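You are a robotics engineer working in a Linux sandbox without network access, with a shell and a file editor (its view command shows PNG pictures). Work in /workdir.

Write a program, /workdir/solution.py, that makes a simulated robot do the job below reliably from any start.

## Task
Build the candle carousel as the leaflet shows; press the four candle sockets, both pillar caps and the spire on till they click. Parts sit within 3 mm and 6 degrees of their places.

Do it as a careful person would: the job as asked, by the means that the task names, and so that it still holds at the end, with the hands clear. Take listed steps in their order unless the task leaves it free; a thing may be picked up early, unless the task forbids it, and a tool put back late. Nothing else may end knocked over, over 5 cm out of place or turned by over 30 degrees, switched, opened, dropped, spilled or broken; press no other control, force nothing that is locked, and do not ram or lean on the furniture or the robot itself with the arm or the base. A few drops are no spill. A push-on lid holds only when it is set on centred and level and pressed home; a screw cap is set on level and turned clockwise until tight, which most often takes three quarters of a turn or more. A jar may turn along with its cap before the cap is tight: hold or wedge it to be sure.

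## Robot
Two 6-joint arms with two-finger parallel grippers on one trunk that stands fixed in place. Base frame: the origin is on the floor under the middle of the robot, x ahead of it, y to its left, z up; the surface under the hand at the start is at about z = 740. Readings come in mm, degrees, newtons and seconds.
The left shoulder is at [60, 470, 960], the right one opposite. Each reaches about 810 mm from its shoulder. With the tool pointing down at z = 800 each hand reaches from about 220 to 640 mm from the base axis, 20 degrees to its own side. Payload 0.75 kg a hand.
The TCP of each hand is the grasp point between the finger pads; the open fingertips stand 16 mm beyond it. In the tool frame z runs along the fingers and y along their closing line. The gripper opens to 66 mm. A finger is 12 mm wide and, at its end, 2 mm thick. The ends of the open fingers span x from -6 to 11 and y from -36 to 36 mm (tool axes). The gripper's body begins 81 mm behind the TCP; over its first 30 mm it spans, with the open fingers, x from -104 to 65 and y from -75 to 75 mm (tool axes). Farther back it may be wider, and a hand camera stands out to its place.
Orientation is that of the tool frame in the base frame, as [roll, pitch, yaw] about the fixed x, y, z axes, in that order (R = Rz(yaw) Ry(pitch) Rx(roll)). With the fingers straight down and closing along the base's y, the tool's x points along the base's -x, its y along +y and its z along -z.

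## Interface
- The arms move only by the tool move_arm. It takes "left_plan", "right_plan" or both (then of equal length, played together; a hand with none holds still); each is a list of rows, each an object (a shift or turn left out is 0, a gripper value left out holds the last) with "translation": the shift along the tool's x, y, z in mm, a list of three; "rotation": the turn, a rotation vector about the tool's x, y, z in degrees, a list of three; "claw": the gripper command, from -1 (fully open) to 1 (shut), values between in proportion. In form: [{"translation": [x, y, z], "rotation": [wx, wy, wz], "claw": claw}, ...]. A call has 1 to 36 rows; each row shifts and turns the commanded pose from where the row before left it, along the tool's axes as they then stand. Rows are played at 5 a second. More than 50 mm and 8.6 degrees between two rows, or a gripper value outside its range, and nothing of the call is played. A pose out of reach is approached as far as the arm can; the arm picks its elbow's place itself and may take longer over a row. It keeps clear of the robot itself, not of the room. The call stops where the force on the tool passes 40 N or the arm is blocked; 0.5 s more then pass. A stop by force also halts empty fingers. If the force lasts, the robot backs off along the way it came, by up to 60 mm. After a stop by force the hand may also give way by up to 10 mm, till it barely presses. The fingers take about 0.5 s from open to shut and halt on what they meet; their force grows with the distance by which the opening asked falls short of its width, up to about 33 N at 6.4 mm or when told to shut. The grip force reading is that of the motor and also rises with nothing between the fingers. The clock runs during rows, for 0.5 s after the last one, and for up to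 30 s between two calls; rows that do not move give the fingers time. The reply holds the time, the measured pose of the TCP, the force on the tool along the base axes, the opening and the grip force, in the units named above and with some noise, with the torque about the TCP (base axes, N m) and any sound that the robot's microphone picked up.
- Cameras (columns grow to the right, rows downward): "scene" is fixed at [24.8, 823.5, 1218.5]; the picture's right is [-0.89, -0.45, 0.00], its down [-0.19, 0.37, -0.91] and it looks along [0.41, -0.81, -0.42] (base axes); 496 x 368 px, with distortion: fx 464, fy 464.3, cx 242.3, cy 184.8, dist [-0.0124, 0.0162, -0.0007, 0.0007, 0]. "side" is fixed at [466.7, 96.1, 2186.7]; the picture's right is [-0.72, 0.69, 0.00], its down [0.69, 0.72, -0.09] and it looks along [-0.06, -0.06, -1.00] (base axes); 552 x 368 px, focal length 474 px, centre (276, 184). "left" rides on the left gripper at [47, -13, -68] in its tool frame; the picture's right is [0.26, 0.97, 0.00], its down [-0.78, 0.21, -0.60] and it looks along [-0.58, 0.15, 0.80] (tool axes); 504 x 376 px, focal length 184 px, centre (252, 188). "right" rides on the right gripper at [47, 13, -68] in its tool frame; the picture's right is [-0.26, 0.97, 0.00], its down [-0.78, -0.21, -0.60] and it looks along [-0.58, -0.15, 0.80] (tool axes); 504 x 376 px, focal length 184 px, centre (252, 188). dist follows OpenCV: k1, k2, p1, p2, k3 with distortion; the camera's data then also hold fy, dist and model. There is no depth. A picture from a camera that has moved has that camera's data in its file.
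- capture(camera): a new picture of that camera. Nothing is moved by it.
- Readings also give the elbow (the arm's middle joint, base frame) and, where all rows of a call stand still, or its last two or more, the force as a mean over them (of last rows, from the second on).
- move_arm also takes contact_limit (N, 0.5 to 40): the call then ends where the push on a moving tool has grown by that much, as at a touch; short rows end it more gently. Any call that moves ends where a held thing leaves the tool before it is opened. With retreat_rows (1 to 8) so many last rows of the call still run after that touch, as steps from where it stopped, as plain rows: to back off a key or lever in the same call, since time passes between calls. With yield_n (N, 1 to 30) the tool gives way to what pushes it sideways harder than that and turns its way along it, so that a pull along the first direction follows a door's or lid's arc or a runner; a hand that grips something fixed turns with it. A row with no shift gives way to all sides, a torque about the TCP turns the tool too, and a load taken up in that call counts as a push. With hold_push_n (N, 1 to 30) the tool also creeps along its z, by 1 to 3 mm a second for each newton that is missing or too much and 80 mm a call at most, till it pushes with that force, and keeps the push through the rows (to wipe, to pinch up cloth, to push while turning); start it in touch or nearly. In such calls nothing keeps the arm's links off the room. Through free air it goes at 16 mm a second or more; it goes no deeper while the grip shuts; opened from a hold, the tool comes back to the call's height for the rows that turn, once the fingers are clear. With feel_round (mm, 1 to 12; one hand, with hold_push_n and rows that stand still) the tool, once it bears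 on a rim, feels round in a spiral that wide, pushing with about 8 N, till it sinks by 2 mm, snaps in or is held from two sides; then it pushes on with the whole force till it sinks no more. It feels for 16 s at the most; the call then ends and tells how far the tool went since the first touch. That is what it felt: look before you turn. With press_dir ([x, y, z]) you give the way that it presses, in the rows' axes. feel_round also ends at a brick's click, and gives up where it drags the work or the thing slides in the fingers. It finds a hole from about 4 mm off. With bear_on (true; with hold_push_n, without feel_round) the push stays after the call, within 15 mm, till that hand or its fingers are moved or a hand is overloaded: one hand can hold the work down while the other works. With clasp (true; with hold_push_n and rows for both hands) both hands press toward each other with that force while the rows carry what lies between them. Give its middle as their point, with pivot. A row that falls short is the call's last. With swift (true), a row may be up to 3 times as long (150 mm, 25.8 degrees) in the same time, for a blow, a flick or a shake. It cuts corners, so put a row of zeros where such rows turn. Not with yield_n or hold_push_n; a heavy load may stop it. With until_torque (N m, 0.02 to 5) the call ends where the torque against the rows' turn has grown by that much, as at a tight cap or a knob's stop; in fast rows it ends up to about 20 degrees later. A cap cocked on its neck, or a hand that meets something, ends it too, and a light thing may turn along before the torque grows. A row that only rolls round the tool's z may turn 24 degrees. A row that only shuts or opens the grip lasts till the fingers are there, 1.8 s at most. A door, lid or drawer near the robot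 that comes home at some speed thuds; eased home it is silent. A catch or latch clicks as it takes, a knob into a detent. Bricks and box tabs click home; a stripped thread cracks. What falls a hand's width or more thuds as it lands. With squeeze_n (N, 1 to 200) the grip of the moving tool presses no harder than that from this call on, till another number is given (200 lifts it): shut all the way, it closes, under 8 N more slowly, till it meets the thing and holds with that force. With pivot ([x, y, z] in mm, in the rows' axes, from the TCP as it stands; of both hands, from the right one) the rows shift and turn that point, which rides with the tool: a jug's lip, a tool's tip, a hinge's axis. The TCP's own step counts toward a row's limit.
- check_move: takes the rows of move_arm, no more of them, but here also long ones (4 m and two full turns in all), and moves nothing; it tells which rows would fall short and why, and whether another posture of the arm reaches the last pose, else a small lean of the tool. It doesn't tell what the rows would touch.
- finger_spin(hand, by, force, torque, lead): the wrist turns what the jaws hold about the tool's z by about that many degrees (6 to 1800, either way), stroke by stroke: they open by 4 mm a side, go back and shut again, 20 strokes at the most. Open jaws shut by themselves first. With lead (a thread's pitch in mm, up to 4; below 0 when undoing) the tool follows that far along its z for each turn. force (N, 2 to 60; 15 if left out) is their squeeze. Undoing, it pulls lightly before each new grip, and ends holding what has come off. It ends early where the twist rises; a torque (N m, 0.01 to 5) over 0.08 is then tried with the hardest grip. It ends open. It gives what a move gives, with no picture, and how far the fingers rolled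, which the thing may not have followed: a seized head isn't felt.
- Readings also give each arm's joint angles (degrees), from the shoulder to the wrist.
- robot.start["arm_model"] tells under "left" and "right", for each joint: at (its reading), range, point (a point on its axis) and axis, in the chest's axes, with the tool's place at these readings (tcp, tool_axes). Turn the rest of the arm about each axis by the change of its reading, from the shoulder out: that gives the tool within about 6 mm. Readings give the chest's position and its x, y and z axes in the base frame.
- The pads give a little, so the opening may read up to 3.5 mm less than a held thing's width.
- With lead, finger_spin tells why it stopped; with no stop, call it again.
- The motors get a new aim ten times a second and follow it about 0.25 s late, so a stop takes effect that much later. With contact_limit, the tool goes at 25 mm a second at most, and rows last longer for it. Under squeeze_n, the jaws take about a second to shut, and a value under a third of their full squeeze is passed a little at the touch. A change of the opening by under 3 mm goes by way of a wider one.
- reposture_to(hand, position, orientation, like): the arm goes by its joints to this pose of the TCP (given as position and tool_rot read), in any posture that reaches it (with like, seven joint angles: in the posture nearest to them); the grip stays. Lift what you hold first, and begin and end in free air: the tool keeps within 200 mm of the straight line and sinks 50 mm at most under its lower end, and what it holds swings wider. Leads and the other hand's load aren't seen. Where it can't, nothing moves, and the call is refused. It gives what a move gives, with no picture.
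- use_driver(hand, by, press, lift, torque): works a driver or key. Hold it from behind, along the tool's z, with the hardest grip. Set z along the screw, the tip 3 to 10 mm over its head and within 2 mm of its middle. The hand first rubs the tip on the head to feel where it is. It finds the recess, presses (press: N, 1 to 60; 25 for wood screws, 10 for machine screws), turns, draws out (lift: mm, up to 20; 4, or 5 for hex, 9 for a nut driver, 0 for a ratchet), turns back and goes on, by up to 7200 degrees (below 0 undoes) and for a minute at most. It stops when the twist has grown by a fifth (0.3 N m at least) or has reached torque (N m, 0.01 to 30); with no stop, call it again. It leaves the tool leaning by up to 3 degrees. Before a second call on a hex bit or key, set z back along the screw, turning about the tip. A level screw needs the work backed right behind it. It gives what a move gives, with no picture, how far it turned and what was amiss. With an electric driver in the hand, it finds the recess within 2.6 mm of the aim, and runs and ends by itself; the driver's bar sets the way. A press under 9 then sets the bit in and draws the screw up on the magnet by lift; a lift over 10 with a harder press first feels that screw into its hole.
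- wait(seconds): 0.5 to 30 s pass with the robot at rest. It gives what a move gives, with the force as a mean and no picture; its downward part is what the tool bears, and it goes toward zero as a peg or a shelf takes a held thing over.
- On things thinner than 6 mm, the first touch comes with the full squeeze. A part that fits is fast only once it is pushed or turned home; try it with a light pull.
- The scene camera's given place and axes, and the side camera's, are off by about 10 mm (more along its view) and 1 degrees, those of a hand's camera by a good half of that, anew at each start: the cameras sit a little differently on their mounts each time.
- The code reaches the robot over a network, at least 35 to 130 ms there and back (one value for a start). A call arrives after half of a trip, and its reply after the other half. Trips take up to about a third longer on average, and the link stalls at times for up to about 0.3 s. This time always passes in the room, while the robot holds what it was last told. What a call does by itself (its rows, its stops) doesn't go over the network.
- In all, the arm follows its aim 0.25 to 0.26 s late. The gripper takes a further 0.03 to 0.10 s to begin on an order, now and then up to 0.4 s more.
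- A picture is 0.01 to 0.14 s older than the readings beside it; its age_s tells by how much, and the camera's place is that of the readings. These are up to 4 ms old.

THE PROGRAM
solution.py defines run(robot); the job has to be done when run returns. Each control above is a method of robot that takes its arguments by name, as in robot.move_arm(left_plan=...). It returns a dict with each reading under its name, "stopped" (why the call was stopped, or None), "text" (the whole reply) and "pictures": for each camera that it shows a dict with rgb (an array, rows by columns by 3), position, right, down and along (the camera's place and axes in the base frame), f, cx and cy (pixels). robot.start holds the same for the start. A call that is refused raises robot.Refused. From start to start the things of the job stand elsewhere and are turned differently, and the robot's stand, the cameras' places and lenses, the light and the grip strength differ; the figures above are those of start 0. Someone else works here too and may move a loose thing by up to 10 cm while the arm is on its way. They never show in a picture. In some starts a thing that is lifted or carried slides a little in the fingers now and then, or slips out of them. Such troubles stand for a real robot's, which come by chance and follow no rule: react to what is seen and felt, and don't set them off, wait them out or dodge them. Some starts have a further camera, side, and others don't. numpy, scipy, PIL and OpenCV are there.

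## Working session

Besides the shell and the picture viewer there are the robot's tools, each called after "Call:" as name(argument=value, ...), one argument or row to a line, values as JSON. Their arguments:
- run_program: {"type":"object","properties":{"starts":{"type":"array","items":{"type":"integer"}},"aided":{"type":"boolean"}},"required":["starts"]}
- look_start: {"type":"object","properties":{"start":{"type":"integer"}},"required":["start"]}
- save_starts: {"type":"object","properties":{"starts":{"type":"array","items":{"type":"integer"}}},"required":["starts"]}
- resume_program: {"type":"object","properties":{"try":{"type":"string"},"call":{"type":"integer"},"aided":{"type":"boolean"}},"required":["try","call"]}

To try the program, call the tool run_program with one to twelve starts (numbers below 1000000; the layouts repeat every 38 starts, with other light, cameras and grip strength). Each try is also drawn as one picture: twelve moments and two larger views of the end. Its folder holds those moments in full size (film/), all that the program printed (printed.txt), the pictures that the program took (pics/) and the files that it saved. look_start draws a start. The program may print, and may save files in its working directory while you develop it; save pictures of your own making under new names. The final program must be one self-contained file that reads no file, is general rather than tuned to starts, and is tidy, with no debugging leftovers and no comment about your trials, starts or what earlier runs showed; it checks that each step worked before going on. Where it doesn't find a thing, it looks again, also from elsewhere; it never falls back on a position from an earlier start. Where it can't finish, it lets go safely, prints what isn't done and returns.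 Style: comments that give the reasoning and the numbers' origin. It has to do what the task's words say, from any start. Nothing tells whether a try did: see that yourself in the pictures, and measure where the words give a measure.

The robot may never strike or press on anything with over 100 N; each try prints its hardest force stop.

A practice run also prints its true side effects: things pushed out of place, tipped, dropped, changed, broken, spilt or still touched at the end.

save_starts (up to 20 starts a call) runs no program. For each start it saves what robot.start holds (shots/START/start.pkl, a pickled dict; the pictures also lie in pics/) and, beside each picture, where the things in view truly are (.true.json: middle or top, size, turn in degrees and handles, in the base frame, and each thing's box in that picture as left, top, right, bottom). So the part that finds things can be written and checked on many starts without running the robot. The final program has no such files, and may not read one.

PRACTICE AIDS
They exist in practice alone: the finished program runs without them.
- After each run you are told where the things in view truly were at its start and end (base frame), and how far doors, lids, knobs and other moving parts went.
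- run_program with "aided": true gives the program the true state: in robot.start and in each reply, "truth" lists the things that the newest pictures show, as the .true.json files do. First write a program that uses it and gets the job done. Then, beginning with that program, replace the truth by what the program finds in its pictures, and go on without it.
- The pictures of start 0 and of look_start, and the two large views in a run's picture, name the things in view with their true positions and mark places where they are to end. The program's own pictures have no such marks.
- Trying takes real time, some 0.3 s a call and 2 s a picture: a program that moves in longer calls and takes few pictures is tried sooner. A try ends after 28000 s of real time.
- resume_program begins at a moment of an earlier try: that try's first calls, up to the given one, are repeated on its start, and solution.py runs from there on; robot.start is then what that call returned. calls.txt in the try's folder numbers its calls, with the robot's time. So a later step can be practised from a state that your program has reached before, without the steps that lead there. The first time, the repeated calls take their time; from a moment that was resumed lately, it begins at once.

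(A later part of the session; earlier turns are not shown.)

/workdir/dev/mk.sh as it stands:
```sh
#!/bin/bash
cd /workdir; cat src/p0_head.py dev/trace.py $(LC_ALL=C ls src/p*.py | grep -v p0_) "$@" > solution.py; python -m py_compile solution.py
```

```bash
cd /workdir && cat src/p7_bench.py; dev/mk.sh; cat dev/lab.py dev/ed.py
```

```text
# ---------------------------------------------------------------------------
# The bench: both arms, the things known so far, and looking at them.
# ---------------------------------------------------------------------------
# Survey poses as (reach, bearing toward the middle, hand's yaw off that bearing, tilt).
# Together they show each spot within the arms' reach at least twice. The first is the rest.
SURVEY = [(320, 0, 25, -8), (450, 3, 10, -8), (525, 12, 25, 5), (545, 38, -5, 8), (480, 57, -30, -5),
          (380, 32, 30, -10)]
SURVEY_HEIGHT = ABOVE_EVERYTHING + 60


def survey_pose(side, reach, inward, yaw, tilt):
    sign = -SIDES[side] * DEG
    place = shoulder(side) + reach * heading(sign * inward)
    return shift([*place[:2], SURVEY_HEIGHT]) @ hand_attitude(sign * (inward + yaw), tilt * DEG)


class Bench:
    def __init__(self, robot):
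        self.robot = robot
        self.arms = [Arm(robot, side) for side in SIDES]
        self.things = []
        self.floor = ABOVE_EVERYTHING  # hands stay above this; it drops once the things are known
        self.random = np.random.default_rng(0)
        self.base = self.calibration = None

    def other(self, arm):
        return self.arms[1 - self.arms.index(arm)]

    def space(self, arm, opening=None, alone=False):
        """The room for an arm with what it holds; alone leaves the other arm out."""
        for holder in self.arms:
            if holder.held:
                holder.held.pose = holder.pose @ holder.grip
        return Space(arm.side, opening or arm.opening, [thing for thing in self.things if thing is not arm.held],
                     None if alone else self.other(arm), arm.held and (arm.held.shape, arm.grip), self.floor)

    def travel(self, arm, pose, descent=0, first=True):
        """Goes to a tool pose, the last so many mm straight down so that the slack is taken up.

        If this arm comes first, the other one is sent to its rest when it is in the way.
        """
        above = lift(float(descent)) @ pose
        goal = backward(arm.side, above)
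        path, gaps = self.space(arm, alone=first).route(arm.q, goal)
        if first and (self.space(arm).clearance(path[::-3]) < np.minimum(gaps[::-3] - 3, 15)).any():
            self.rest(self.other(arm))
            path, gaps = self.space(arm).route(arm.q, goal)
        arm.follow([*paced(path, gaps), *arm.line_to(pose, 4, above)])
        TRACE("  travel", arm.side, origin(pose), "gap", gaps.min(), "miss", step_between(arm.pose, pose) * [1, 1, 1, 57, 57, 57], "t", arm.reply["clock"])

    def rest(self, arm):
        pose = survey_pose(arm.side, *SURVEY[0])
        if norm(origin(arm.pose - pose)) > 20:
            self.travel(arm, pose, first=False)

    def picture(self, arm):
        reply = self.robot.capture(camera=arm.side)
        SNAP(self, arm, reply)
        return View(arm, reply["pictures"][arm.side], self.arms)

    def viewpoint(self, arm, points, distance, wish, spare=0.0):
        """A free tool pose from which the camera has the points in sight.

        wish(eyes, postures) adds to the candidates' costs. What lies within spare mm before
        a point does not count as hiding it.
        """
        target, mount, other = points.mean(0), origin(camera_mount(arm.side, arm.errors)), self.other(arm)
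        yaw, tilt, roll, ahead, aside = self.random.uniform(
            [-80, -15, -25, 0, -25], [80, 70, 25, 36, 25], (4000, 5)).T * DEG
        ranges = self.random.uniform(0.9, 2.2, 4000)
        attitudes = hand_attitude(bearing(target - shoulder(arm.side)) + yaw, tilt) @ turn(0, roll)
        eyes = target - distance * ranges[:, None] * (attitudes @ turn(1, -ahead) @ turn(0, aside))[:, :3, 2]
        poses = shift(eyes) @ attitudes @ shift(-mount)
        if not other.held and norm((origin(other.pose) - target)[:2]) < 220:
            self.rest(other)

        def blindness(pose):
            eye = carry(pose, mount)
            hands = np.r_[hand_shape(arm.side, FULL_OPENING)[0][:2] @ inverse(pose),
                          hand_shape(other.side, round(other.opening))[0] @ inverse(other.pose)]
            spared = points + spare * unit(eye - points)
            blockers = in_the_way(self.things, eye, target, norm(points - target).max())
            return 8 * (hidden(eye, spared, hands, 3) | hidden(eye, spared, blockers)).mean()

        costs = 3 * (ranges - 1) ** 2 + wish(eyes, backward(arm.side, poses))
        space = self.space(arm, FULL_OPENING)
        cost, pose = space.best(poses, costs, least=15, comfortable=25, judge=blindness)
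        TRACE("  viewpoint", arm.side, cost, pose is not None and norm(carry(pose, mount) - target), pose is not None and blindness(pose))
        if pose is None:
            raise Trouble(f"the {arm.side} hand has no place to look from")
        return pose

    def look_from(self, arm, pose):
        self.travel(arm, pose, first=not self.other(arm).held)
        if arm.opening < FULL_OPENING - 3:
            arm.set_opening(FULL_OPENING)
        return self.picture(arm)

    def survey(self):
        views = []
        for arm in self.arms:
            self.rest(arm)
        for arm in self.arms:
            self.rest(self.other(arm))
            views += [self.look_from(arm, survey_pose(arm.side, *entry)) for entry in SURVEY]
        return views

    def calibrate(self, arm, count, distance):
        """Looks at the base from postures unlike the earlier ones till count sightings are sound."""
        def sameness(eyes, postures):
            earlier = [view.reading for view in views + self.calibration.views(arm)] + [arm.reading]
            return -6 * cdist(postures[:, 1:], np.array(earlier)[:, 1:]).min(1).clip(0, 1.3)

        views = []
        while len(self.calibration.views(arm)) < count:
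            if len(views) > 2 * count:
                raise Trouble(f"the {arm.side} camera gets no clear pictures of the base")
            self.rest(self.other(arm))
            rim = carry(self.base.pose, ring(85, 20, 12))
            views.append(self.look_from(arm, self.viewpoint(arm, rim, distance, sameness)))
            self.calibration.add(views[-1], self.things)
        return views

    def stocked(self, pose, rack_shape, views):
        """A rack at a pose with all that belongs in it, and how well the views bear out the latter."""
        rack = Thing(rack_shape, pose)
        stock = [Thing(shape, pose @ slot, rack) for shape, slot in STOCK[rack_shape]]
        scores = [search(part, best_views(part, views, stock + [rack], 3), stock + [rack],
                         [3, 3, 0, 0, 0, 0], (part.shape.symmetry or 0) / 2, count=100) for part in stock]
        return np.mean(scores), [rack] + stock

    def inventory(self, views):
        """All things of the kit as the views show them, and the shapes that are still missing."""
        self.depth = table_depth(views)
        allowed, things, missing = IN_REACH & (self.depth > 0), [self.base], []
        boards = find(CANDLE_RACK, standing_attitudes(CANDLE_RACK), views, things, allowed, 4)
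        for shape in STOCK:
            score, found = max((self.stocked(board.pose @ turn(2, yaw), shape, best_views(board, views, [], 6))
                                for _, board in boards[:3] for yaw in (0, np.pi)),
                               key=lambda pair: pair[0], default=(0, []))
            TRACE("  rack", shape.name, score)
            if score > LEAST_SCORE:
                things += found
            else:
                missing.append(shape)
        for shape, count in LOOSE_PARTS.items():
            found = find(shape, standing_attitudes(shape), views, things, allowed, count + 3)[:count]
            things += [thing for _, thing in found]
            missing += [shape] * (count - len(found))
        return things, missing

    def get_bearings(self):
        """Calibrates both arms and finds the kit, with further looks for whatever is missing."""
        views = self.survey()
        spots = candidates(BASE, standing_attitudes(BASE), views, IN_REACH, 1)
        if not spots:
            raise Trouble("the base is not to be seen")
        self.base = Thing(BASE, spots[0][0])
        self.calibration = Calibration(self.arms, self.base)
        for view in views:
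            self.calibration.add(view)
        for arm in self.arms[::-1]:
            views += self.calibrate(arm, 6, 300)
        for view in views:
            view.recalibrate()
        self.things, missing = self.inventory(views)
        if missing:
            raise Trouble("not to be seen: " + ", ".join(shape.name for shape in missing))
        self.floor = TABLE
        for arm in self.arms:
            self.calibrate(arm, 9, 180)
        for view in views:
            view.recalibrate()
        for thing in self.things[1:]:
            search(thing, best_views(thing, views, self.things), self.things, [4, 4, 1.5, 0, 0, 0], count=100)

"""offline helpers: from lab import *"""
import os; os.environ['OMP_NUM_THREADS']='1'; os.environ['OPENBLAS_NUM_THREADS']='1'
import glob,pickle,sys,time
for _f in sorted(glob.glob('/workdir/src/p*.py')): exec(compile(open(_f).read(),_f,'exec'))
np.set_printoptions(precision=2,suppress=True,linewidth=200)
def TRACE(*a): print(*[('%.2f'%x if isinstance(x,float) else x) for x in a])
class FA:
    def __init__(s,side,errors=None): s.side=side; s.errors=np.zeros(12) if errors is None else errors; s.reading=np.array([0,0,90,0,90,0.])*DEG; s.opening=66; s.held=None; s.grip=None
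    q=Arm.q; pose=Arm.pose; mirrored=Arm.mirrored
    heard=''
    def read(s,r): Arm.read(s,r)
def arms0():
    return {'left':FA('left',np.r_[np.array([-0.551,0.133,0.039,0.532,-1.469,0.675])*DEG,-4.4,1.15,1.0,0,0,0]),
            'right':FA('right',np.r_[np.array([0.122,-0.026,0.591,-0.53,-0.914,1.23])*DEG,-.87,2.64,.73,np.array([-.52,-.36,.06])*DEG])}
def view_of(e,arms):
    for s,a in arms.items():
        if 'reading' in e: a.reading=e['reading'][s]; a.opening=e['w'][s]
        elif 'q' in e: a.reading=e['q'][s]-arms0()[s].errors[:6]; a.opening=e['w'][s]
        else: a.read(e['last'])
    return View(arms[e['h']],e['pics'][e['h']],list(arms.values()))
def draw(view,things,others=None,size=480,around=None,half=None,text=''):
    P=[view.outline(t,others if others is not None else things) for t in things]
    U=[view.trace(t.pose,p[0])[0] for t,p in zip(things,P)]
    if around is None:
        u=U[0] if len(U[0]) else np.array([[0,0],[504,376]]); c=(u.min(0)+u.max(0))/2; h=half or np.ptp(u,axis=0).max()/2*1.15+6
    else: c=view.project(np.array(around,float)) if len(around)==3 else np.array(around,float); h=half
    s=size/(2*h); A=np.array([[-s,0,size/2+s*c[0]],[0,-s,size/2+s*c[1]]])
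    im=cv2.warpAffine((255*(view.rgb[...,::-1]/255)**.75).astype(np.uint8),A,(size,size),flags=cv2.INTER_CUBIC)
    for k,u in enumerate(U):
        for x in u@A[:,:2].T+A[:,2]: cv2.circle(im,(int(x[0]*4),int(x[1]*4)),4,[(255,255,0),(255,0,255),(0,255,0),(255,80,0)][k%4],-1,cv2.LINE_AA,2)
    cv2.putText(im,text,(4,14),0,.45,(0,0,255)); return im
def sheet(ims,cols,out='/workdir/tmp/a.png'):
    ims=list(ims)
    while len(ims)%cols: ims.append(ims[0]*0)
    cv2.imwrite(out,np.vstack([np.hstack(ims[k:k+cols]) for k in range(0,len(ims),cols)]))
def fitshape(make,x0,groups,sig=3.,vd=(.4,.12),iters=4,reach=2,verbose=True):
    """groups: list of (thing, views, doubt6[, others]); returns params (last = edge bias px is printed only)"""
    x=np.array(x0,float); n=len(x); init=[g[0].pose.copy() for g in groups]
    for it in range(iters):
        sh=make(*x); alt=[make(*(x+.25*e)) for e in np.eye(n)]
        H=np.diag(np.r_[np.ones(n)/np.square(sig),1e6]); g=H@np.r_[x0-x,0]; R=[]
        for (t,V,d,*O),p0 in zip(groups,init):
            O=O[0] if O else []
            t.shape=sh
            for v in V: v.recalibrate()
            fit({t:(p0,0*UP,d)},V,O,(reach+1,reach),vd); rows=[];res=[];W=[]
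            for k,v in enumerate(V):
                s,w,_=v.outline(t,O,1.5)
                if len(w)<3: continue
                u,nn=v.trace(t.pose,s); off,cl=v.nearest_edges(u,nn,reach); J=np.zeros((len(u),n+7+6*len(V)))
                for j,a in enumerate(alt):
                    u2,n2=v.trace(t.pose,v.outline(Thing(a,t.pose),[],.4)[0])
                    D=((u[:,None]-u2)**2).sum(2)+30*(1-nn@n2.T); m=D.argmin(1); J[:,j]=((u2[m]-u)*(n2[m]+nn)/2).sum(1)/.25; cl=cl*(D.min(1)<1.5)
                P=carry(t.pose,s[0]); sl=((v.project(P+.01*np.eye(3)[:,None])-u)*nn).sum(2).T/.01; J[:,n]=1
                J[:,n+1:n+7]=np.c_[sl,np.cross(P-origin(t.pose),sl)]; J[:,n+7+6*k:n+13+6*k]=np.c_[sl,np.cross(P-origin(v.pose),sl)]
                rows.append(J);res.append(off);W.append(w*cl/(1+(off/(.4*reach))**2)**2/.36)
            J=np.vstack(rows);r=np.concatenate(res);W=np.concatenate(W); R.append(r[W>.1])
            A=J.T@(J*W[:,None])+np.diag(np.r_[np.zeros(n+1),np.maximum(d,1e-5)**-2.,np.tile(np.repeat([vd[0],vd[1]*DEG],3),len(V))**-2.]); b=J.T@(W*r)
            S=np.linalg.solve(A[n+1:,n+1:],np.c_[A[n+1:,:n+1],b[n+1:]]); H+=A[:n+1,:n+1]-A[:n+1,n+1:]@S[:,:-1]; g+=b[:n+1]-A[:n+1,n+1:]@S[:,-1]
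        x+=np.linalg.solve(H,g)[:n]; H2=H.copy(); H2[n,n]-=1e6-1
    if verbose: print(sh.name,x,'+-',np.sqrt(np.diag(inverse(H)))[:n],'mad %.3f'%np.median(abs(np.concatenate(R))),'bias %.2f'%np.linalg.solve(H2,g)[n])
    for g in groups: g[0].shape=make(*x)
    return x
SH={s.name:s for s in list(globals().values()) if isinstance(s,Shape)}
def load(run):
    d=glob.glob(f'/workdir/runs/{run}')[0]; f=open(d+'/log.pkl','rb'); L=[]
    try:
        while True: L.append(pickle.load(f))
    except EOFError: pass
    P=sorted([p for p in glob.glob(d+'/pics/*.png') if not os.path.basename(p).startswith('000_')],key=lambda p:int(os.path.basename(p).split('_')[0]))
    assert len(P)==len(L),(len(P),len(L))
    for e,p in zip(L,P): e['file']=p
    return L
def vw(e,arms=None):
    if arms is None: arms={s:FA(s,e['errors'][s]) for s in SIDES}
    for s,a in arms.items(): a.reading=e['reading'][s]; a.opening=e['w'][s]
    return View(arms[e['h']],dict(e['cam'],rgb=cv2.imread(e['file'])[...,::-1]),list(arms.values()))
def things_of(e): return [Thing(SH[n],p) for n,p in e['things']]
def truth(start):
    import json
    return json.load(open(f'/workdir/shots/{start%38}/pics/000_scene.true.json'))['things']
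def sub(f,a,b):
    f=[g for g in __import__('glob').glob('/workdir/src/*.py')+__import__('glob').glob('/workdir/dev/*.py') if f in g.split('/')[-1]][0]
    s=open(f).read(); assert s.count(a)==1,(f,a,s.count(a)); open(f,'w').write(s.replace(a,b))
def between(f,a,b,new):
    f=[g for g in __import__('glob').glob('/workdir/src/*.py') if f in g.split('/')[-1]][0]
    s=open(f).read(); assert s.count(a)==1,(f,a,s.count(a)); i=s.index(a); j=s.index(b,i+len(a)) if b else len(s); open(f,'w').write(s[:i]+new+s[j:])
```

```bash
cd /workdir && cat src/p8_handling.py
```

```text
# ---------------------------------------------------------------------------
# Handling: taking a part and putting it somewhere.
# ---------------------------------------------------------------------------
PINCH = np.array([2.5, 0.0, 8.0])  # the middle of the pads' ends, in the tool's frame
TILTS = np.array([0, 12, 22, 30, 38, 46, 54]) * DEG
FINGER_ROOM = 16  # how much wider than a part the fingers come and go
HOVER = 7.0       # a part is lined up this far over the mouth that it is to enter

# width: between the pads. pinches: where on the part, the best first; the fingertips end
# about 9 mm lower. depth: from the first entry till home. clicks: has to be pressed home.
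Handling = collections.namedtuple("Handling", "width pinches depth clicks")
HANDLING = {
    SOCKET: Handling(18, [(0, 0, 23)], 8, True),
    BUSH: Handling(20, [(0, 0, 22)], 14, False),
    TURNTABLE: Handling(8, [(0, 0, 125), (0, 0, 143)], 15, False),
    TREE: Handling(20.7, [(0, 0, 32)], 6, False),
    PILLAR: Handling(15.8, [(0, 0, 90), (0, 0, 120)], 14, False),
    CANDLE: Handling(12.8, [(0, 0, 52)], 15, False),
    BAR: Handling(21.5, [(-22, 0, 11.5), (22, 0, 11.5)], 20, False),
    CAP: Handling(19.7, [(0, 0, 12.5)], 10, True),
    FAN: Handling(23.8, [(0, 0, 29)], 41, False),
    SPIRE: Handling(13.8, [(0, 0, 12.5)], 9, True),
}


class Seat:
    """Where a part is to go: in by a mouth, given in its hosts' frames, and down by depth.

    The cross bar has two hosts, which also set its yaw, and gets to them via a seat on the
    spindle. A spot on the table has no host.
    """

    def __init__(self, hosts, mouth, depth, yaw=None, via=None):
        self.hosts, self.local, self.depth, self.given_yaw = hosts, np.array(mouth, float), depth, yaw
        self.entry = via or self

    @property
    def mouth(self):
        return np.mean([carry(host.pose, self.local) for host in self.hosts] or [self.local], axis=0)

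    @property
    def yaw(self):
        return bearing(carry(self.hosts[0].pose - self.hosts[1].pose, self.local)) if self.hosts[1:] else self.given_yaw

    @property
    def home(self):
        return self.mouth - self.depth * UP

    def poses(self):
        """The poses that a part may have once it is home."""
        return standing(self.home, np.arange(0, 360, 10) * DEG if self.yaw is None else self.yaw + np.r_[0, np.pi])

    def rises(self):
        """Heights over home, up to that from which the part comes straight down."""
        top = self.entry.mouth[2] - self.home[2] + HOVER + 8
        return np.linspace(0, top, 2 + int(top / 25))


def grasps(shape):
    """Ways to hold a shape, as (cost, the tool's pose in its frame).

    Some tilt lets the hand's camera see under the part; a lot makes the wrist yield.
    """
    return [(0.4 * rank + (tilt / (26 * DEG) - 1) ** 2, shift(pinch) @ hand_attitude(0, tilt) @ shift(-PINCH))
            for rank, pinch in enumerate(HANDLING[shape].pinches) for tilt in TILTS]


def like_poses(part):
    """The poses that look the same to the fingers as the part's own."""
    return part.pose @ turn(2, np.arange(0, 360, 180 if part.shape is BAR else 10) * DEG)


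class Handler(Bench):
    def ways(self, arm, shape, poses, rises, obstacles, wanted=None):
        """Per grasp of a shape, the best (cost, tool pose) for holding it at one of the poses."""
        space = Space(arm.side, HANDLING[shape].width + FINGER_ROOM, obstacles)
        return [space.best(poses @ hand, rise=rises) if wanted in (None, k) else (np.inf, None)
                for k, (_, hand) in enumerate(grasps(shape))]

    def ways_to_take(self, arm, part, ghosts=(), wanted=None):
        obstacles = [thing for thing in (*self.things, *ghosts) if thing is not part]
        return self.ways(arm, part.shape, like_poses(part), (0, 15, 30), obstacles, wanted)

    def ways_to_put(self, arm, shape, seat, ghosts=()):
        return self.ways(arm, shape, seat.poses(), seat.rises(), [*self.things, *ghosts])

    def riders(self, thing):
        """All that stands in a thing, and in that."""
        direct = [other for other in self.things if other.support is thing]
        return direct + [rider for other in direct for rider in self.riders(other)]

    def refit(self, doubts, views, **options):
        """fit(), with the things' riders carried along. Returns how much of each was confirmed."""
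        before = {thing: thing.pose for thing in doubts}
        confirmed = fit(doubts, views, self.things, **options)[0]
        for thing, pose in before.items():
            for rider in self.riders(thing):
                if rider not in doubts:
                    rider.pose = thing.pose @ inverse(pose) @ rider.pose
        TRACE("   fit", *[x for t, p in before.items() for x in (t.shape.name, step_between(p, t.pose) * [1, 1, 1, 57, 57, 57])], confirmed * 100)
        return confirmed

    def measure(self, part, views, spread):
        """Looks for a part within spread mm of where it was and fits it; false if it is not there."""
        twist = (part.shape.symmetry or 0) / 2
        probe = Thing(part.shape, part.pose)
        others = [thing for thing in self.things if thing is not part]
        score = search(probe, views, others, [spread, spread, 1, 0, 0, 0], min(twist, spread * DEG), count=300)
        TRACE("   measure", part.shape.name, score, origin(probe.pose - part.pose))
        if score < 0.8 * LEAST_SCORE:
            return False
        part.pose = probe.pose
        leaning = 2 * DEG if part.support else 0.3 * DEG
        return self.refit({part: (part.pose, 0 * UP, [3, 3, 1.5, leaning, leaning, 0.1 * twist])}, views)[0] > 0.35

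    def inspect(self, arm, part, pose):
        """Measures a part from near the tool pose that is to take it. Returns the view."""
        def detour(eyes, postures):
            return norm((postures - backward(arm.side, pose)) * JOINT_LEVERS) / 100

        points = carry(part.pose, part.shape.skin[::len(part.shape.skin) // 15] * [0.7, 0.7, 1])
        view = self.look_from(arm, self.viewpoint(arm, points, 150 + 0.6 * part.shape.size, detour, spare=30))
        if not self.measure(part, [view], 10):
            raise Lost(part)
        return view

    def grab(self, arm, part, pose, earlier):
        """Shuts the fingers on a part, at a tool pose that moves along with the last look at it."""
        width = HANDLING[part.shape].width
        pinched = carry(inverse(part.pose) @ pose, PINCH)
        arm.set_opening(width + FINGER_ROOM)
        self.travel(arm, lift(22.0) @ pose, 8)
        if not self.measure(part, [self.picture(arm), earlier], 3):
            raise Lost(part)
        target = carry(part.pose, pinched)
        arm.follow(arm.line_to(shift(target + 3 * UP - carry(pose, PINCH)) @ pose, 4))
        miss = arm.settle(PINCH, target, 0.8)
        if norm(miss) > 4:
            raise Trouble(f"the fingers do not get round the {part.shape.name}")
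        arm.set_opening(0, 5)
        TRACE("  shut", arm.opening, miss, "moved", carry(arm.pose, PINCH) - target)
        if not width - 4.5 < arm.opening < width + 3:
            raise Trouble(f"the fingers missed the {part.shape.name}")
        arm.grip = inverse(arm.pose) @ part.pose
        arm.grip[1, 3] -= carry(arm.grip, pinched)[1]  # the pads centre it

    def take(self, arm, part, grasp):
        pose = self.ways_to_take(arm, part, wanted=grasp)[grasp][1]
        view = self.inspect(arm, part, pose)
        pose = self.ways_to_take(arm, part, wanted=grasp)[grasp][1]
        if pose is None:
            raise Trouble(f"the {part.shape.name} cannot be taken as planned")
        self.grab(arm, part, pose, view)
        arm.held, part.support = part, None
        self.rise(arm, 28)

    def rise(self, arm, height):
        arm.follow(arm.line_to(lift(float(height)) @ arm.pose, 4))

    def let_go(self, arm, shape):
        """Slackens, opens and lifts the fingers off a part."""
        arm.press(PINCH, np.zeros(3))
        if arm.held:
            arm.held.pose = arm.pose @ arm.grip
        arm.held = arm.grip = None
        arm.set_opening(HANDLING[shape].width + FINGER_ROOM, 4)
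        self.rise(arm, 25)

    def watch(self, observer, seat):
        """Puts the free hand's camera where it sees the mouth from the side, low down."""
        holder = self.other(observer)
        own_eye = origin(camera_pose(holder.side, holder.reading, holder.errors))

        def wish(eyes, postures):
            rays = unit(eyes - seat.mouth)
            across = np.cos(bearing(rays) - bearing(own_eye - seat.mouth))
            return 3 * across ** 4 + 6 * (rays[:, 2] - 0.45) ** 2 + norm((postures - observer.q) * JOINT_LEVERS) / 600

        mouths = [carry(host.pose, seat.local) for host in seat.hosts]
        points = np.concatenate([mouth + ring(6, z, 4) for mouth in mouths for z in (1, HOVER, HOVER + 10)])
        return self.look_from(observer, self.viewpoint(observer, points, 150, wish, 22))

    def gauge(self, part, seat, views):
        """Measures the carousel and a part at its seat, from both hands at once."""
        self.refit({self.base: (self.base.pose, 18 * UP, [5, 5, 2, 0.4 * DEG, 0.4 * DEG, 3 * DEG])},
                   views, reaches=(6, 3, 2), view_doubt=(1.5, 0.25))
        pinched = np.array(HANDLING[part.shape].pinches[0])
        expected = part.pose
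        score = search(part, views, self.things, np.r_[[3] * 3, [4 * DEG] * 3], pivot=pinched)
        doubts = {part: (expected, pinched, [3, 3, 3, 5 * DEG, 5 * DEG, 5 * DEG * bool(part.shape.symmetry)])}
        for host in seat.hosts:
            if host is not self.base:
                doubts[host] = host.pose, 0 * UP, [0.7, 0.7, 0.7, 2 * DEG, 2 * DEG, 20 * DEG * bool(host.shape.symmetry)]
        confirmed = self.refit(doubts, views, reaches=(4, 3, 2, 1.5))
        TRACE("   gauge", score, "off", origin(part.pose) - seat.home, "lean", lean(part.pose) / DEG, [round(lean(h.pose) / DEG, 1) for h in seat.hosts])
        return confirmed[0] > 0.35

    def line_up(self, arm, seat):
        """Brings the held part upright over the mouth, by what both cameras show."""
        part = arm.held
        for _ in range(5):
            part.pose = arm.pose @ arm.grip
            if not self.gauge(part, seat, [self.picture(arm), self.picture(self.other(arm))]):
                raise Trouble(f"the {part.shape.name} is not seen in the fingers")
            arm.grip = inverse(arm.pose) @ part.pose
            skew = 0 if seat.yaw is None else wrap(seat.yaw - yaw_of(part.pose), np.pi)
            goal = standing(seat.mouth + HOVER * UP, yaw_of(part.pose) + skew)
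            miss = origin(goal - part.pose)
            if lean(part.pose) > 1.8 * DEG or abs(skew) > 0.6 * DEG or miss[2] > HOVER - 3:
                goal = goal @ inverse(arm.grip)
                arm.follow([*arm.line_to(lift(6.0) @ goal, 4), *arm.line_to(goal, 3, lift(6.0) @ goal)])
                continue
            arm.settle(origin(arm.grip), origin(goal) - max(miss[2], 0) * UP, 0.6)
            if norm(miss[:2]) < 3:  # so short a shift can be trusted to the joints' readings
                return

    def lower(self, arm, seat):
        """Feels the held part down through the mouth till it stops. Returns how far it is from home.

        Each step that falls short adds about 2 N, enough for a chamfer to guide the part.
        """
        foot, mouth, shortfall = origin(arm.grip), seat.mouth, 0
        while True:
            now = carry(arm.pose, foot)
            sunk = mouth[2] - now[2]
            if shortfall > 3.2 or sunk > seat.depth + 4:
                TRACE("  lowered", sunk, "of", seat.depth, now - mouth, arm.heard)
                return seat.depth - sunk
            step = 2.5 if -5 < sunk < 4 or sunk > seat.depth - 7 else 4.5
            short = -arm.inch(foot, np.r_[mouth[:2] if sunk < 4 else (now + mouth)[:2] / 2, now[2] - step])[2]
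            shortfall = shortfall + short if short > 0.35 * step else 0

    def press_home(self, arm):
        """Presses the held part down, harder and harder, till it clicks."""
        for force in (5, 9, 13, 17, 21, 25):
            if "click" in arm.heard:
                break
            arm.press(PINCH, -force * UP)
            TRACE("  press", force, carry(arm.pose, origin(arm.grip)), arm.heard)
        arm.press(PINCH, np.zeros(3))
        return "click" in arm.heard

    def insert(self, arm, seat, clicks):
        for _ in range(4):
            self.line_up(arm, seat)
            arm.heard = ""
            left = self.lower(arm, seat)
            if clicks:
                if left < seat.depth - 1 and self.press_home(arm):
                    return
            elif left < min(3.5, seat.depth / 2):
                return
            self.rise(arm, seat.mouth[2] + HOVER + 2 - carry(arm.pose, origin(arm.grip))[2])
        raise Trouble(f"the {arm.held.shape.name} does not go in")

    def put(self, arm, seat, clicks=False):
        part, observer = arm.held, self.other(arm)
        space = Space(arm.side, HANDLING[part.shape].width + FINGER_ROOM, [t for t in self.things if t is not part])
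        pose = space.best(seat.poses() @ inverse(arm.grip), rise=seat.rises(), least=1)[1]
        if pose is None:
            raise Trouble(f"the {part.shape.name} cannot be put down as it is held")
        self.travel(arm, shift(seat.entry.mouth + HOVER * UP - seat.home) @ pose, 8)
        if not seat.hosts:
            self.lower(arm, seat)
            self.let_go(arm, part.shape)
            part.pose = standing(np.r_[origin(part.pose)[:2], TABLE], yaw_of(part.pose))
            return
        if seat.entry is not seat:
            self.watch(observer, seat.entry)
            self.insert(arm, seat.entry, False)
        self.watch(observer, seat)
        self.insert(arm, seat, clicks)
        self.let_go(arm, part.shape)
        part.pose, part.support = standing(seat.home, yaw_of(part.pose)), seat.hosts[0]
        if not self.gauge(part, seat, [self.picture(arm), self.picture(observer)]):
            raise Lost(part)
```

```bash
cd /workdir && cat src/p9_job.py
```

```text
# ---------------------------------------------------------------------------
# The job.
# ---------------------------------------------------------------------------
HAND_OVER_COST = 4.0  # what a further take and put counts against an awkward direct move


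def costs_of(ways):
    return np.array([cost for cost, _ in ways])


def ghost_carousel(pose):
    """The carousel's tall parts as they will stand on a base at this pose."""
    return ([Thing(BASE, pose), Thing(TURNTABLE, pose @ lift(9.0)), Thing(BAR, pose @ lift(140.0))]
            + [Thing(PILLAR, pose @ shift(hole - 14 * UP)) for hole in PILLAR_HOLES]
            + [Thing(CANDLE, pose @ shift(hole + 3 * UP)) for hole in SOCKET_HOLES])


class Builder(Handler):
    def cheapest_move(self, parts, seats, ghosts=()):
        """(cost, arm, part, grasp, seat) of the easiest way to bring one of the parts to one of the seats."""
        shape, moves = parts[0].shape, [(np.inf, None, None, None, None)]
        for arm in self.arms:
            takes = np.array([costs_of(self.ways_to_take(arm, part)) for part in parts]) + costs_of(grasps(shape))
            for seat in seats if takes.min() < np.inf else ():
                totals = takes + costs_of(self.ways_to_put(arm, shape, seat, ghosts))
                index, grasp = np.unravel_index(totals.argmin(), totals.shape)
                moves.append((totals.min(), arm, parts[index], grasp, seat))
        return min(moves, key=lambda move: move[0])

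    def table_spots(self, shape, costs, ghosts=(), count=8):
        """Seats on free table top, where a map of costs over GRID is lowest."""
        room = cv2.distanceTransform((~taken_by([*self.things, *ghosts]) & (self.depth > 0)).astype(np.uint8),
                                     cv2.DIST_L2, 5) * CELL
        half, seats = int(shape.radius / CELL) + 2, []
        for yaw in np.arange(0, 180, 45) * DEG if shape is BAR else [None]:
            gaps = cv2.erode(room, footprint(carry(turn(2, yaw or 0), shape.skin), -half * CELL, (2 * half + 1,) * 2))
            totals = np.where(gaps > 22, costs + (45 / gaps.clip(1, 70)) ** 2, np.inf)
            for _ in range(count if yaw is None else count // 2):
                spot = GRID.reshape(-1, 3)[totals.argmin()]
                if totals.min() < np.inf:
                    seats.append(Seat([], spot, 0, yaw))
                totals[norm(GRID - spot) < 50] = np.inf
        return seats

    def reaches(self):
        """Per arm, a map over GRID of the distance from its shoulder."""
        return np.array([norm((GRID - shoulder(arm.side))[..., :2]) for arm in self.arms])

    def set_aside(self, part, ghosts):
        """Moves a loose part to an easy spot among the others, clear of the ghosts."""
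        costs = ((self.reaches().min(0) - 430) / 110) ** 2 + norm(GRID - origin(part.pose)) / 300
        costs[abs(GRID[..., 1] - origin(self.base.pose)[1]) > 480] = np.inf  # other people's things lie out there
        spots = self.table_spots(part.shape, costs, ghosts)
        cost, arm, _, grasp, seat = self.cheapest_move([part], spots, ghosts)
        TRACE("ASIDE", part.shape.name, origin(part.pose), cost, arm and (arm.side, grasp, seat.mouth))
        if arm is None:
            raise Trouble(f"the {part.shape.name} cannot be moved out of the way")
        self.take(arm, part, grasp)
        self.put(arm, seat)

    def choose_station(self):
        """Where to build: near both shoulders, on the table, past the racks and past few parts."""
        start = origin(self.base.pose)
        spots = GRID[::2, ::2][(self.depth[::2, ::2] > 115) & (abs(GRID[::2, ::2, 1]) < 150)]
        spots = np.r_[[start], spots[spots[:, 0] < start[0]]]
        farther = np.maximum(*(norm((spots - shoulder(side))[:, :2]) for side in SIDES))
        lengths = norm(spots - start)
        costs = ((farther - 570).clip(0) / 30) ** 2 + lengths / 200 + (lengths > 0)
        swept = {}
        for thing in self.things:
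            if thing is not self.base and not thing.support:
                rim = (thing.skin - start)[:, :2]
                along = (unit(spots - start)[:, :2] @ rim.T).clip(0, lengths[:, None])
                gaps = norm(rim - along[..., None] * unit(spots - start)[:, None, :2]).min(1) - BASE.radius
                swept[thing] = gaps < min(20, gaps[0] - 4)
                costs += np.where(swept[thing], np.inf if thing.shape in STOCK else 1.5, 0)
        best = costs.argmin()
        return spots[best], [thing for thing in swept if swept[thing][best]]

    def prepare(self):
        """Draws the base to where both hands reach all of it, after moving parts out of the way.

        In the way is also a part that the growing carousel would keep the hands from.
        """
        station, parts = self.choose_station()
        TRACE("STATION", origin(self.base.pose), station, yaw_of(self.base.pose) / DEG)
        ghosts = ghost_carousel(standing(station, yaw_of(self.base.pose)))
        for part in self.things:
            if part.shape in LOOSE_PARTS and part.shape is not BUSH and part not in parts:
                now, later = (min(costs_of(self.ways_to_take(arm, part, extra)).min() for arm in self.arms)
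                              for extra in ((), ghosts))
                if later > now + HAND_OVER_COST:
                    parts.append(part)
        ghosts += [Thing(BASE, shift(spot)) for spot in np.linspace(origin(self.base.pose), station, 5)]
        for part in sorted(parts, key=lambda part: -part.shape.height):
            self.set_aside(part, ghosts)
        if norm(station - origin(self.base.pose)) > 15:
            self.draw_base(station)

    def draw_base(self, station):
        """Slides the base over the table with the shut fingers in its middle hole."""
        def plan(arm):
            hands = np.concatenate([hand_attitude(np.arange(0, 360, 10) * DEG, tilt) for tilt in TILTS])
            space = Space(arm.side, 0, [thing for thing in self.things if thing is not self.base])
            way = station - origin(self.base.pose)
            return space.best(shift(carry(self.base.pose, 20 * UP)) @ hands @ shift(-tips), 3 * hands[:, 2, 2], (0, 25),
                              judge=lambda pose: sum(space.best(shift([k * way]) @ pose)[0] for k in (0.3, 0.6, 1)))

        tips = np.array([5.0, 0.0, 14.0])
        arm = min(self.arms, key=lambda arm: plan(arm)[0])
        if plan(arm)[1] is None:
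            raise Trouble("no hand reaches the middle of the base")
        self.rest(self.other(arm))
        self.inspect(arm, self.base, plan(arm)[1])
        arm.set_opening(0)
        self.travel(arm, lift(HOVER) @ plan(arm)[1], 12)
        arm.grip = shift(tips)
        hole = Seat([self.base], 18 * UP, 5)
        arm.settle(tips, hole.mouth + 5 * UP, 1)
        self.lower(arm, hole)
        start = carry(arm.pose, tips)
        way = (station - origin(self.base.pose)) * [1, 1, 0]
        for _ in range(int(norm(way) / 15) + 6):
            done = (carry(arm.pose, tips) - start) @ unit(way)
            if done < norm(way) - 2:
                arm.inch(tips, start + min(done + 20, norm(way)) * unit(way))
        arm.follow([arm.q] * 2)
        self.rise(arm, 30)
        self.base.pose = shift(way) @ self.base.pose
        self.inspect(arm, self.base, arm.pose)
        TRACE("DRAWN", origin(self.base.pose), yaw_of(self.base.pose) / DEG)

    def occupant(self, seat, shape):
        """The part of a shape that is home in a seat, to within the task's measures, if any."""
        for part in self.things:
            if part.shape is shape and norm(origin(part.pose) - seat.home) < 3 and lean(part.pose) < 6 * DEG:
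                return part

    def waysides(self, shape):
        """Seats in which a part can stand while it changes hands or grasps."""
        if shape in LOOSE_PARTS:
            return self.table_spots(shape, (self.reaches().max(0) - 500).clip(0) ** 2 / 100 ** 2)
        if shape is CANDLE:
            seats = [Seat([thing], 26 * UP, HANDLING[shape].depth) for thing in self.things if thing.shape is SOCKET]
        else:
            seats = [Seat([self.base], hole, HANDLING[shape].depth) for hole in PILLAR_HOLES if shape is not TURNTABLE]
        return [seat for seat in seats if not self.occupant(seat, shape)]

    def first_leg(self, parts, seat, limit):
        """The first of two moves that bring a part to a seat for less than limit, or None."""
        shape, chosen = parts[0].shape, None
        for wayside in self.waysides(shape):
            if norm(wayside.mouth - seat.mouth) > 10:
                cost = HAND_OVER_COST + self.cheapest_move([Thing(shape, wayside.poses()[0])], [seat])[0]
                if cost < limit:
                    move = self.cheapest_move(parts, [wayside])
                    if cost + move[0] < limit:
                        limit, chosen = cost + move[0], move
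        return chosen

    def turn_table(self, turntable, angle):
        """Turns the turntable by its spindle, by the angle or as far toward it as one stroke goes."""
        steps, strokes = max(round(abs(angle) / (10 * DEG)), 1), []
        for arm in self.arms:
            space = Space(arm.side, HANDLING[TURNTABLE].width + FINGER_ROOM,
                          [thing for thing in self.things if thing is not turntable])
            for _, hand in grasps(TURNTABLE):
                poses = (like_poses(turntable) @ hand)[::1 if angle > 0 else -1]
                costs = np.array([space.best(pose[None], rise=(0, 30))[0] for pose in poses] * 2)
                strokes += [(costs[i:i + n + 1].max() + 0.4 * (steps - n), arm, poses[i], n)
                            for i in range(len(poses)) for n in range(1, min(steps, 12) + 1)]
        cost, arm, pose, steps = min(strokes, key=lambda stroke: stroke[0])
        TRACE("TURN", angle / DEG, cost, arm.side, steps)
        if cost == np.inf:
            raise Trouble("no hand can turn the turntable")
        self.rest(self.other(arm))
        hand = inverse(turntable.pose) @ pose
        view = self.inspect(arm, turntable, pose)
        self.grab(arm, turntable, turntable.pose @ hand, view)
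        shares = (1 - np.cos(np.linspace(0, np.pi, 3 * steps + 3)[1:])) / 2
        turns = turntable.pose @ turn(2, np.sign(angle) * steps * 10 * DEG * shares) @ inverse(turntable.pose)
        arm.follow(backward(arm.side, turns @ arm.pose))
        for thing in [turntable] + self.riders(turntable):
            thing.pose = turns[-1] @ thing.pose
        self.let_go(arm, TURNTABLE)

    def advance(self, shape, seats):
        """Makes one move toward filling one of the seats."""
        parts = [thing for thing in self.things if thing.shape is shape and not thing.built]
        # The seat farthest from the parts' own arm comes first, while the near ones are still free.
        side = min(SIDES, key=lambda side: sum(norm(part.middle - shoulder(side)) for part in parts))
        seats = sorted(seats, key=lambda seat: -norm(seat.mouth - shoulder(side)))
        move = self.cheapest_move(parts, seats if shape is TREE else seats[:1])
        if shape is TREE and move[0] > 5:
            turntable = seats[0].hosts[0]
            angle = wrap(bearing(shoulder(side) - turntable.middle) - bearing(seats[-1].mouth - turntable.middle))
            if abs(angle) > 25 * DEG:
                return self.turn_table(turntable, angle)
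        if move[0] > HAND_OVER_COST + 2:
            move = self.first_leg(parts, seats[-1 if shape is TREE else 0], move[0]) or move
        cost, arm, part, grasp, seat = move
        if arm is None:
            raise Trouble(f"no hand can bring a {shape.name} to its place")
        TRACE("MOVE", shape.name, arm.side, "cost", cost, "grasp", grasp, origin(part.pose), seat.mouth, "final" if seat in seats else "relay")
        self.take(arm, part, grasp)
        if seat in seats:
            self.put(arm, seat, HANDLING[shape].clicks)
            TRACE("PLACED", shape.name, origin(part.pose) - seat.home, lean(part.pose) / DEG, "t", arm.reply["clock"], TRUTH(part))
            part.built = True
            return seat, part
        self.put(arm, seat)

    def step(self, shape, places, via=None):
        """One step of the leaflet: a part of the shape for each (hosts, mouth). Returns the parts."""
        seats, parts = [Seat(hosts, mouth, HANDLING[shape].depth, via=via) for hosts, mouth in places], []
        for _ in range(4 * len(seats) + 2):
            if seats:
                done = self.advance(shape, seats)
                if done:
                    seats.remove(done[0])
                    parts.append(done[1])
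        return parts

    def build(self):
        self.get_bearings()
        self.prepare()
        base = [self.base]
        sockets = self.step(SOCKET, [(base, hole) for hole in SOCKET_HOLES])
        bush = self.step(BUSH, [(base, BASE.height * UP)])
        turntable = self.step(TURNTABLE, [(bush, BUSH.height * UP)])
        self.step(TREE, [(turntable, hole) for hole in TREE_HOLES])
        pillars = self.step(PILLAR, [(base, hole) for hole in PILLAR_HOLES])
        self.step(CANDLE, [([socket], SOCKET.height * UP) for socket in sockets])
        spindle = Seat(turntable, TURNTABLE.height * UP, 30, Seat(pillars, PILLAR.height * UP, 0).yaw)
        self.step(BAR, [(pillars, PILLAR.height * UP)], spindle)
        self.step(CAP, [([pillar], PILLAR.height * UP) for pillar in pillars])
        self.step(FAN, [(turntable, TURNTABLE.height * UP)])
        self.step(SPIRE, [(turntable, TURNTABLE.height * UP)])
        for arm in self.arms:
            self.rest(arm)


def run(robot):
    try:
        Builder(robot).build()
    except Exception:
        TRACE(traceback.format_exc())
        print(traceback.format_exc()[-200:])
```

Call:
run_program(
  starts=[0,12,7,3],
  aided=true,
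)

```text
start 0: the program ran to its end; ended at 336 s after 181 calls; force stops 0; side effects: cc cup3 is still touched; picture: runs/013_start0/film.png
truly, at the start (base frame, mm): carousel base middle [442.0, 23.0, 749.0], turned 178.0 degrees; red candle middle [376.0, 363.0, 780.0], turned -100.0 degrees; red candle middle [366.0, 307.0, 780.0], turned -100.0 degrees; red candle middle [356.0, 252.0, 780.0], turned -100.0 degrees; red candle middle [345.0, 197.0, 780.0], turned -100.0 degrees; spindle bush middle [289.0, -295.0, 750.0], turned -174.0 degrees; turntable middle [548.0, -288.0, 844.0], turned -98.0 degrees; wooden tree middle [272.0, 48.0, 766.0], turned -56.0 degrees; wooden tree middle [460.0, -275.0, 766.0], turned -178.0 degrees; wooden tree middle [265.0, -202.0, 766.0], turned -96.0 degrees; pillar middle [567.0, -145.0, 818.0], turned -98.0 degrees; pillar middle [559.0, -199.0, 818.0], turned -98.0 degrees; cross bar middle [378.0, -256.0, 745.0], turned -62.0 degrees; carousel fan middle [538.0, 360.0, 756.0], turned -136.0 degrees; candle socket middle [321.0, 373.0, 763.0], turned -100.0 degrees; candle socket middle [311.0, 318.0, 763.0], turned -100.0 degrees
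truly, at the end (base frame, mm): carousel base middle [409.0, 17.0, 769.0], turned 175.0 degrees; red candle middle [376.0, 363.0, 780.0], turned -100.0 degrees; red candle middle [366.0, 307.0, 780.0], turned -100.0 degrees; red candle middle [356.0, 252.0, 780.0], turned -100.0 degrees; red candle middle [345.0, 197.0, 780.0], turned -100.0 degrees; turntable middle [548.0, -288.0, 844.0], turned -98.0 degrees; wooden tree middle [272.0, 48.0, 766.0], turned -56.0 degrees; wooden tree middle [460.0, -275.0, 766.0], turned -178.0 degrees; wooden tree middle [265.0, -202.0, 766.0], turned -96.0 degrees; pillar middle [567.0, -145.0, 818.0], turned -98.0 degrees; pillar middle [559.0, -199.0, 818.0], turned -98.0 degrees; cross bar middle [378.0, -256.0, 745.0], turned -62.0 degrees; carousel fan middle [538.0, 360.0, 756.0], turned -136.0 degrees; candle socket middle [321.0, 373.0, 763.0], turned -100.0 degrees; candle socket middle [311.0, 318.0, 763.0], turned -100.0 degrees; candle socket middle [300.0, 263.0, 763.0], turned -100.0 degrees
icks)
    ~~~~~~~~~~~^^^^^^^^^^^^^^^^^^^
  File "solution.py", line 1560, in insert
    raise Trouble(f"the {arm.held.shape.name} does not go in")
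<run_path>.Trouble: the candle socket does not go in

start 12: the program ran to its end; ended at 213 s after 85 calls; force stops 0; side effects: none; picture: runs/013_start12/film.png
truly, at the start (base frame, mm): carousel base middle [549.0, 13.0, 749.0], turned -104.0 degrees; red candle middle [388.0, 361.0, 780.0], turned -89.0 degrees; red candle middle [389.0, 305.0, 780.0], turned -89.0 degrees; red candle middle [390.0, 250.0, 780.0], turned -89.0 degrees; red candle middle [392.0, 194.0, 780.0], turned -89.0 degrees; spindle bush middle [482.0, -267.0, 750.0], turned -130.0 degrees; turntable middle [638.0, -320.0, 844.0], turned -89.0 degrees; wooden tree middle [475.0, -143.0, 766.0], turned -161.0 degrees; wooden tree middle [350.0, -153.0, 766.0], turned 38.0 degrees; wooden tree middle [419.0, -181.0, 766.0], turned 123.0 degrees; pillar middle [637.0, -175.0, 818.0], turned -89.0 degrees; pillar middle [637.0, -230.0, 818.0], turned -89.0 degrees; cross bar middle [390.0, -356.0, 745.0], turned -21.0 degrees; carousel fan middle [576.0, 370.0, 756.0], turned -15.0 degrees; candle socket middle [332.0, 360.0, 763.0], turned -89.0 degrees; candle socket middle [333.0, 304.0, 763.0], turned -89.0 degrees
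truly, at the end (base frame, mm): carousel base middle [423.0, 6.0, 749.0], turned -105.0 degrees; red candle middle [388.0, 361.0, 780.0], turned -89.0 degrees; red candle middle [389.0, 305.0, 780.0], turned -89.0 degrees; red candle middle [390.0, 250.0, 780.0], turned -89.0 degrees; red candle middle [392.0, 194.0, 780.0], turned -89.0 degrees; spindle bush middle [482.0, -267.0, 750.0], turned -130.0 degrees; turntable middle [638.0, -320.0, 844.0], turned -89.0 degrees; wooden tree middle [475.0, -143.0, 766.0], turned -161.0 degrees; wooden tree middle [350.0, -153.0, 766.0], turned 38.0 degrees; wooden tree middle [419.0, -181.0, 766.0], turned 123.0 degrees; pillar middle [637.0, -175.0, 818.0], turned -89.0 degrees; pillar middle [637.0, -230.0, 818.0], turned -89.0 degrees; cross bar middle [390.0, -356.0, 745.0], turned -21.0 degrees; carousel fan middle [576.0, 370.0, 756.0], turned -15.0 degrees; candle socket middle [332.0, 360.0, 763.0], turned -89.0 degrees; candle socket middle [333.0, 304.0, 763.0], turned -89.0 degrees
e} arm was stopped: {stopped}")
<run_path>.Trouble: the left arm was stopped: stopped in row 6 (left hand): the arm was blocked (hand on something outside); the commanded pose is now the measured one

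start 7: the program ran to its end; ended at 101 s after 42 calls; force stops 0; side effects: none; picture: runs/013_start7/film.png
truly, at the start (base frame, mm): carousel base middle [603.0, 75.0, 749.0], turned -88.0 degrees; red candle middle [484.0, 463.0, 780.0], turned -100.0 degrees; red candle middle [475.0, 408.0, 780.0], turned -100.0 degrees; red candle middle [465.0, 352.0, 780.0], turned -100.0 degrees; red candle middle [456.0, 297.0, 780.0], turned -100.0 degrees; spindle bush middle [521.0, -211.0, 750.0], turned 109.0 degrees; turntable middle [602.0, -237.0, 844.0], turned -91.0 degrees; wooden tree middle [541.0, -353.0, 766.0], turned 111.0 degrees; wooden tree middle [718.0, -253.0, 766.0], turned 102.0 degrees; wooden tree middle [457.0, 52.0, 766.0], turned 132.0 degrees; pillar middle [606.0, -92.0, 818.0], turned -91.0 degrees; pillar middle [604.0, -147.0, 818.0], turned -91.0 degrees; cross bar middle [465.0, -193.0, 745.0], turned -100.0 degrees; carousel fan middle [642.0, 340.0, 756.0], turned 11.0 degrees; candle socket middle [429.0, 472.0, 763.0], turned -100.0 degrees; candle socket middle [420.0, 417.0, 763.0], turned -100.0 degrees
truly, at the end (base frame, mm): carousel base middle [603.0, 75.0, 749.0], turned -88.0 degrees; red candle middle [484.0, 463.0, 780.0], turned -100.0 degrees; red candle middle [475.0, 408.0, 780.0], turned -100.0 degrees; red candle middle [465.0, 352.0, 780.0], turned -100.0 degrees; red candle middle [456.0, 297.0, 780.0], turned -100.0 degrees; spindle bush middle [521.0, -211.0, 750.0], turned 109.0 degrees; turntable middle [602.0, -237.0, 844.0], turned -91.0 degrees; wooden tree middle [541.0, -353.0, 766.0], turned 111.0 degrees; wooden tree middle [718.0, -253.0, 766.0], turned 102.0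 degrees; wooden tree middle [457.0, 52.0, 766.0], turned 132.0 degrees; pillar middle [606.0, -92.0, 818.0], turned -91.0 degrees; pillar middle [604.0, -147.0, 818.0], turned -91.0 degrees; cross bar middle [465.0, -193.0, 745.0], turned -100.0 degrees; carousel fan middle [642.0, 340.0, 756.0], turned 11.0 degrees; candle socket middle [429.0, 472.0, 763.0], turned -100.0 degrees; candle socket middle [420.0, 417.0, 763.0], turned -100.0 degrees
~~~~~~~~~~~~~~~~~^^
  File "solution.py", line 1297, in get_bearings
    raise Trouble("not to be seen: " + ", ".join(shape.name for shape in missing))
<run_path>.Trouble: not to be seen: pillar rack

start 3: the program ran to its end; ended at 194 s after 72 calls; force stops 0; side effects: none; picture: runs/013_start3/film.png
truly, at the start (base frame, mm): carousel base middle [493.0, 9.0, 749.0], turned -104.0 degrees; red candle middle [349.0, 354.0, 780.0], turned -94.0 degrees; red candle middle [346.0, 299.0, 780.0], turned -94.0 degrees; red candle middle [342.0, 243.0, 780.0], turned -94.0 degrees; red candle middle [338.0, 187.0, 780.0], turned -94.0 degrees; spindle bush middle [279.0, -163.0, 750.0], turned 119.0 degrees; turntable middle [592.0, -330.0, 844.0], turned -87.0 degrees; wooden tree middle [320.0, 14.0, 766.0], turned 126.0 degrees; wooden tree middle [318.0, -39.0, 766.0], turned -48.0 degrees; wooden tree middle [481.0, -405.0, 766.0], turned 170.0 degrees; pillar middle [584.0, -185.0, 818.0], turned -87.0 degrees; pillar middle [587.0, -240.0, 818.0], turned -87.0 degrees; cross bar middle [324.0, -181.0, 745.0], turned -92.0 degrees; carousel fan middle [498.0, 334.0, 756.0], turned -116.0 degrees; candle socket middle [293.0, 358.0, 763.0], turned -94.0 degrees; candle socket middle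 [290.0, 302.0, 763.0], turned -94.0 degrees
truly, at the end (base frame, mm): carousel base middle [449.0, -31.0, 749.0], turned -104.0 degrees; red candle middle [349.0, 354.0, 780.0], turned -94.0 degrees; red candle middle [346.0, 299.0, 780.0], turned -94.0 degrees; red candle middle [342.0, 243.0, 780.0], turned -94.0 degrees; red candle middle [338.0, 187.0, 780.0], turned -94.0 degrees; spindle bush middle [279.0, -163.0, 750.0], turned 119.0 degrees; turntable middle [592.0, -330.0, 844.0], turned -87.0 degrees; wooden tree middle [320.0, 14.0, 766.0], turned 126.0 degrees; wooden tree middle [318.0, -39.0, 766.0], turned -48.0 degrees; wooden tree middle [481.0, -405.0, 766.0], turned 170.0 degrees; pillar middle [584.0, -185.0, 818.0], turned -87.0 degrees; pillar middle [587.0, -240.0, 818.0], turned -87.0 degrees; cross bar middle [324.0, -181.0, 745.0], turned -92.0 degrees; carousel fan middle [498.0, 334.0, 756.0], turned -116.0 degrees; candle socket middle [293.0, 358.0, 763.0], turned -94.0 degrees; candle socket middle [290.0, 302.0, 763.0], turned -94.0 degrees
se
    self.inspect(arm, self.base, arm.pose)
    ~~~~~~~~~~~~^^^^^^^^^^^^^^^^^^^^^^^^^^
  File "solution.py", line 1430, in inspect
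    raise Lost(part)
<run_path>.Lost: the base is not where it was
```

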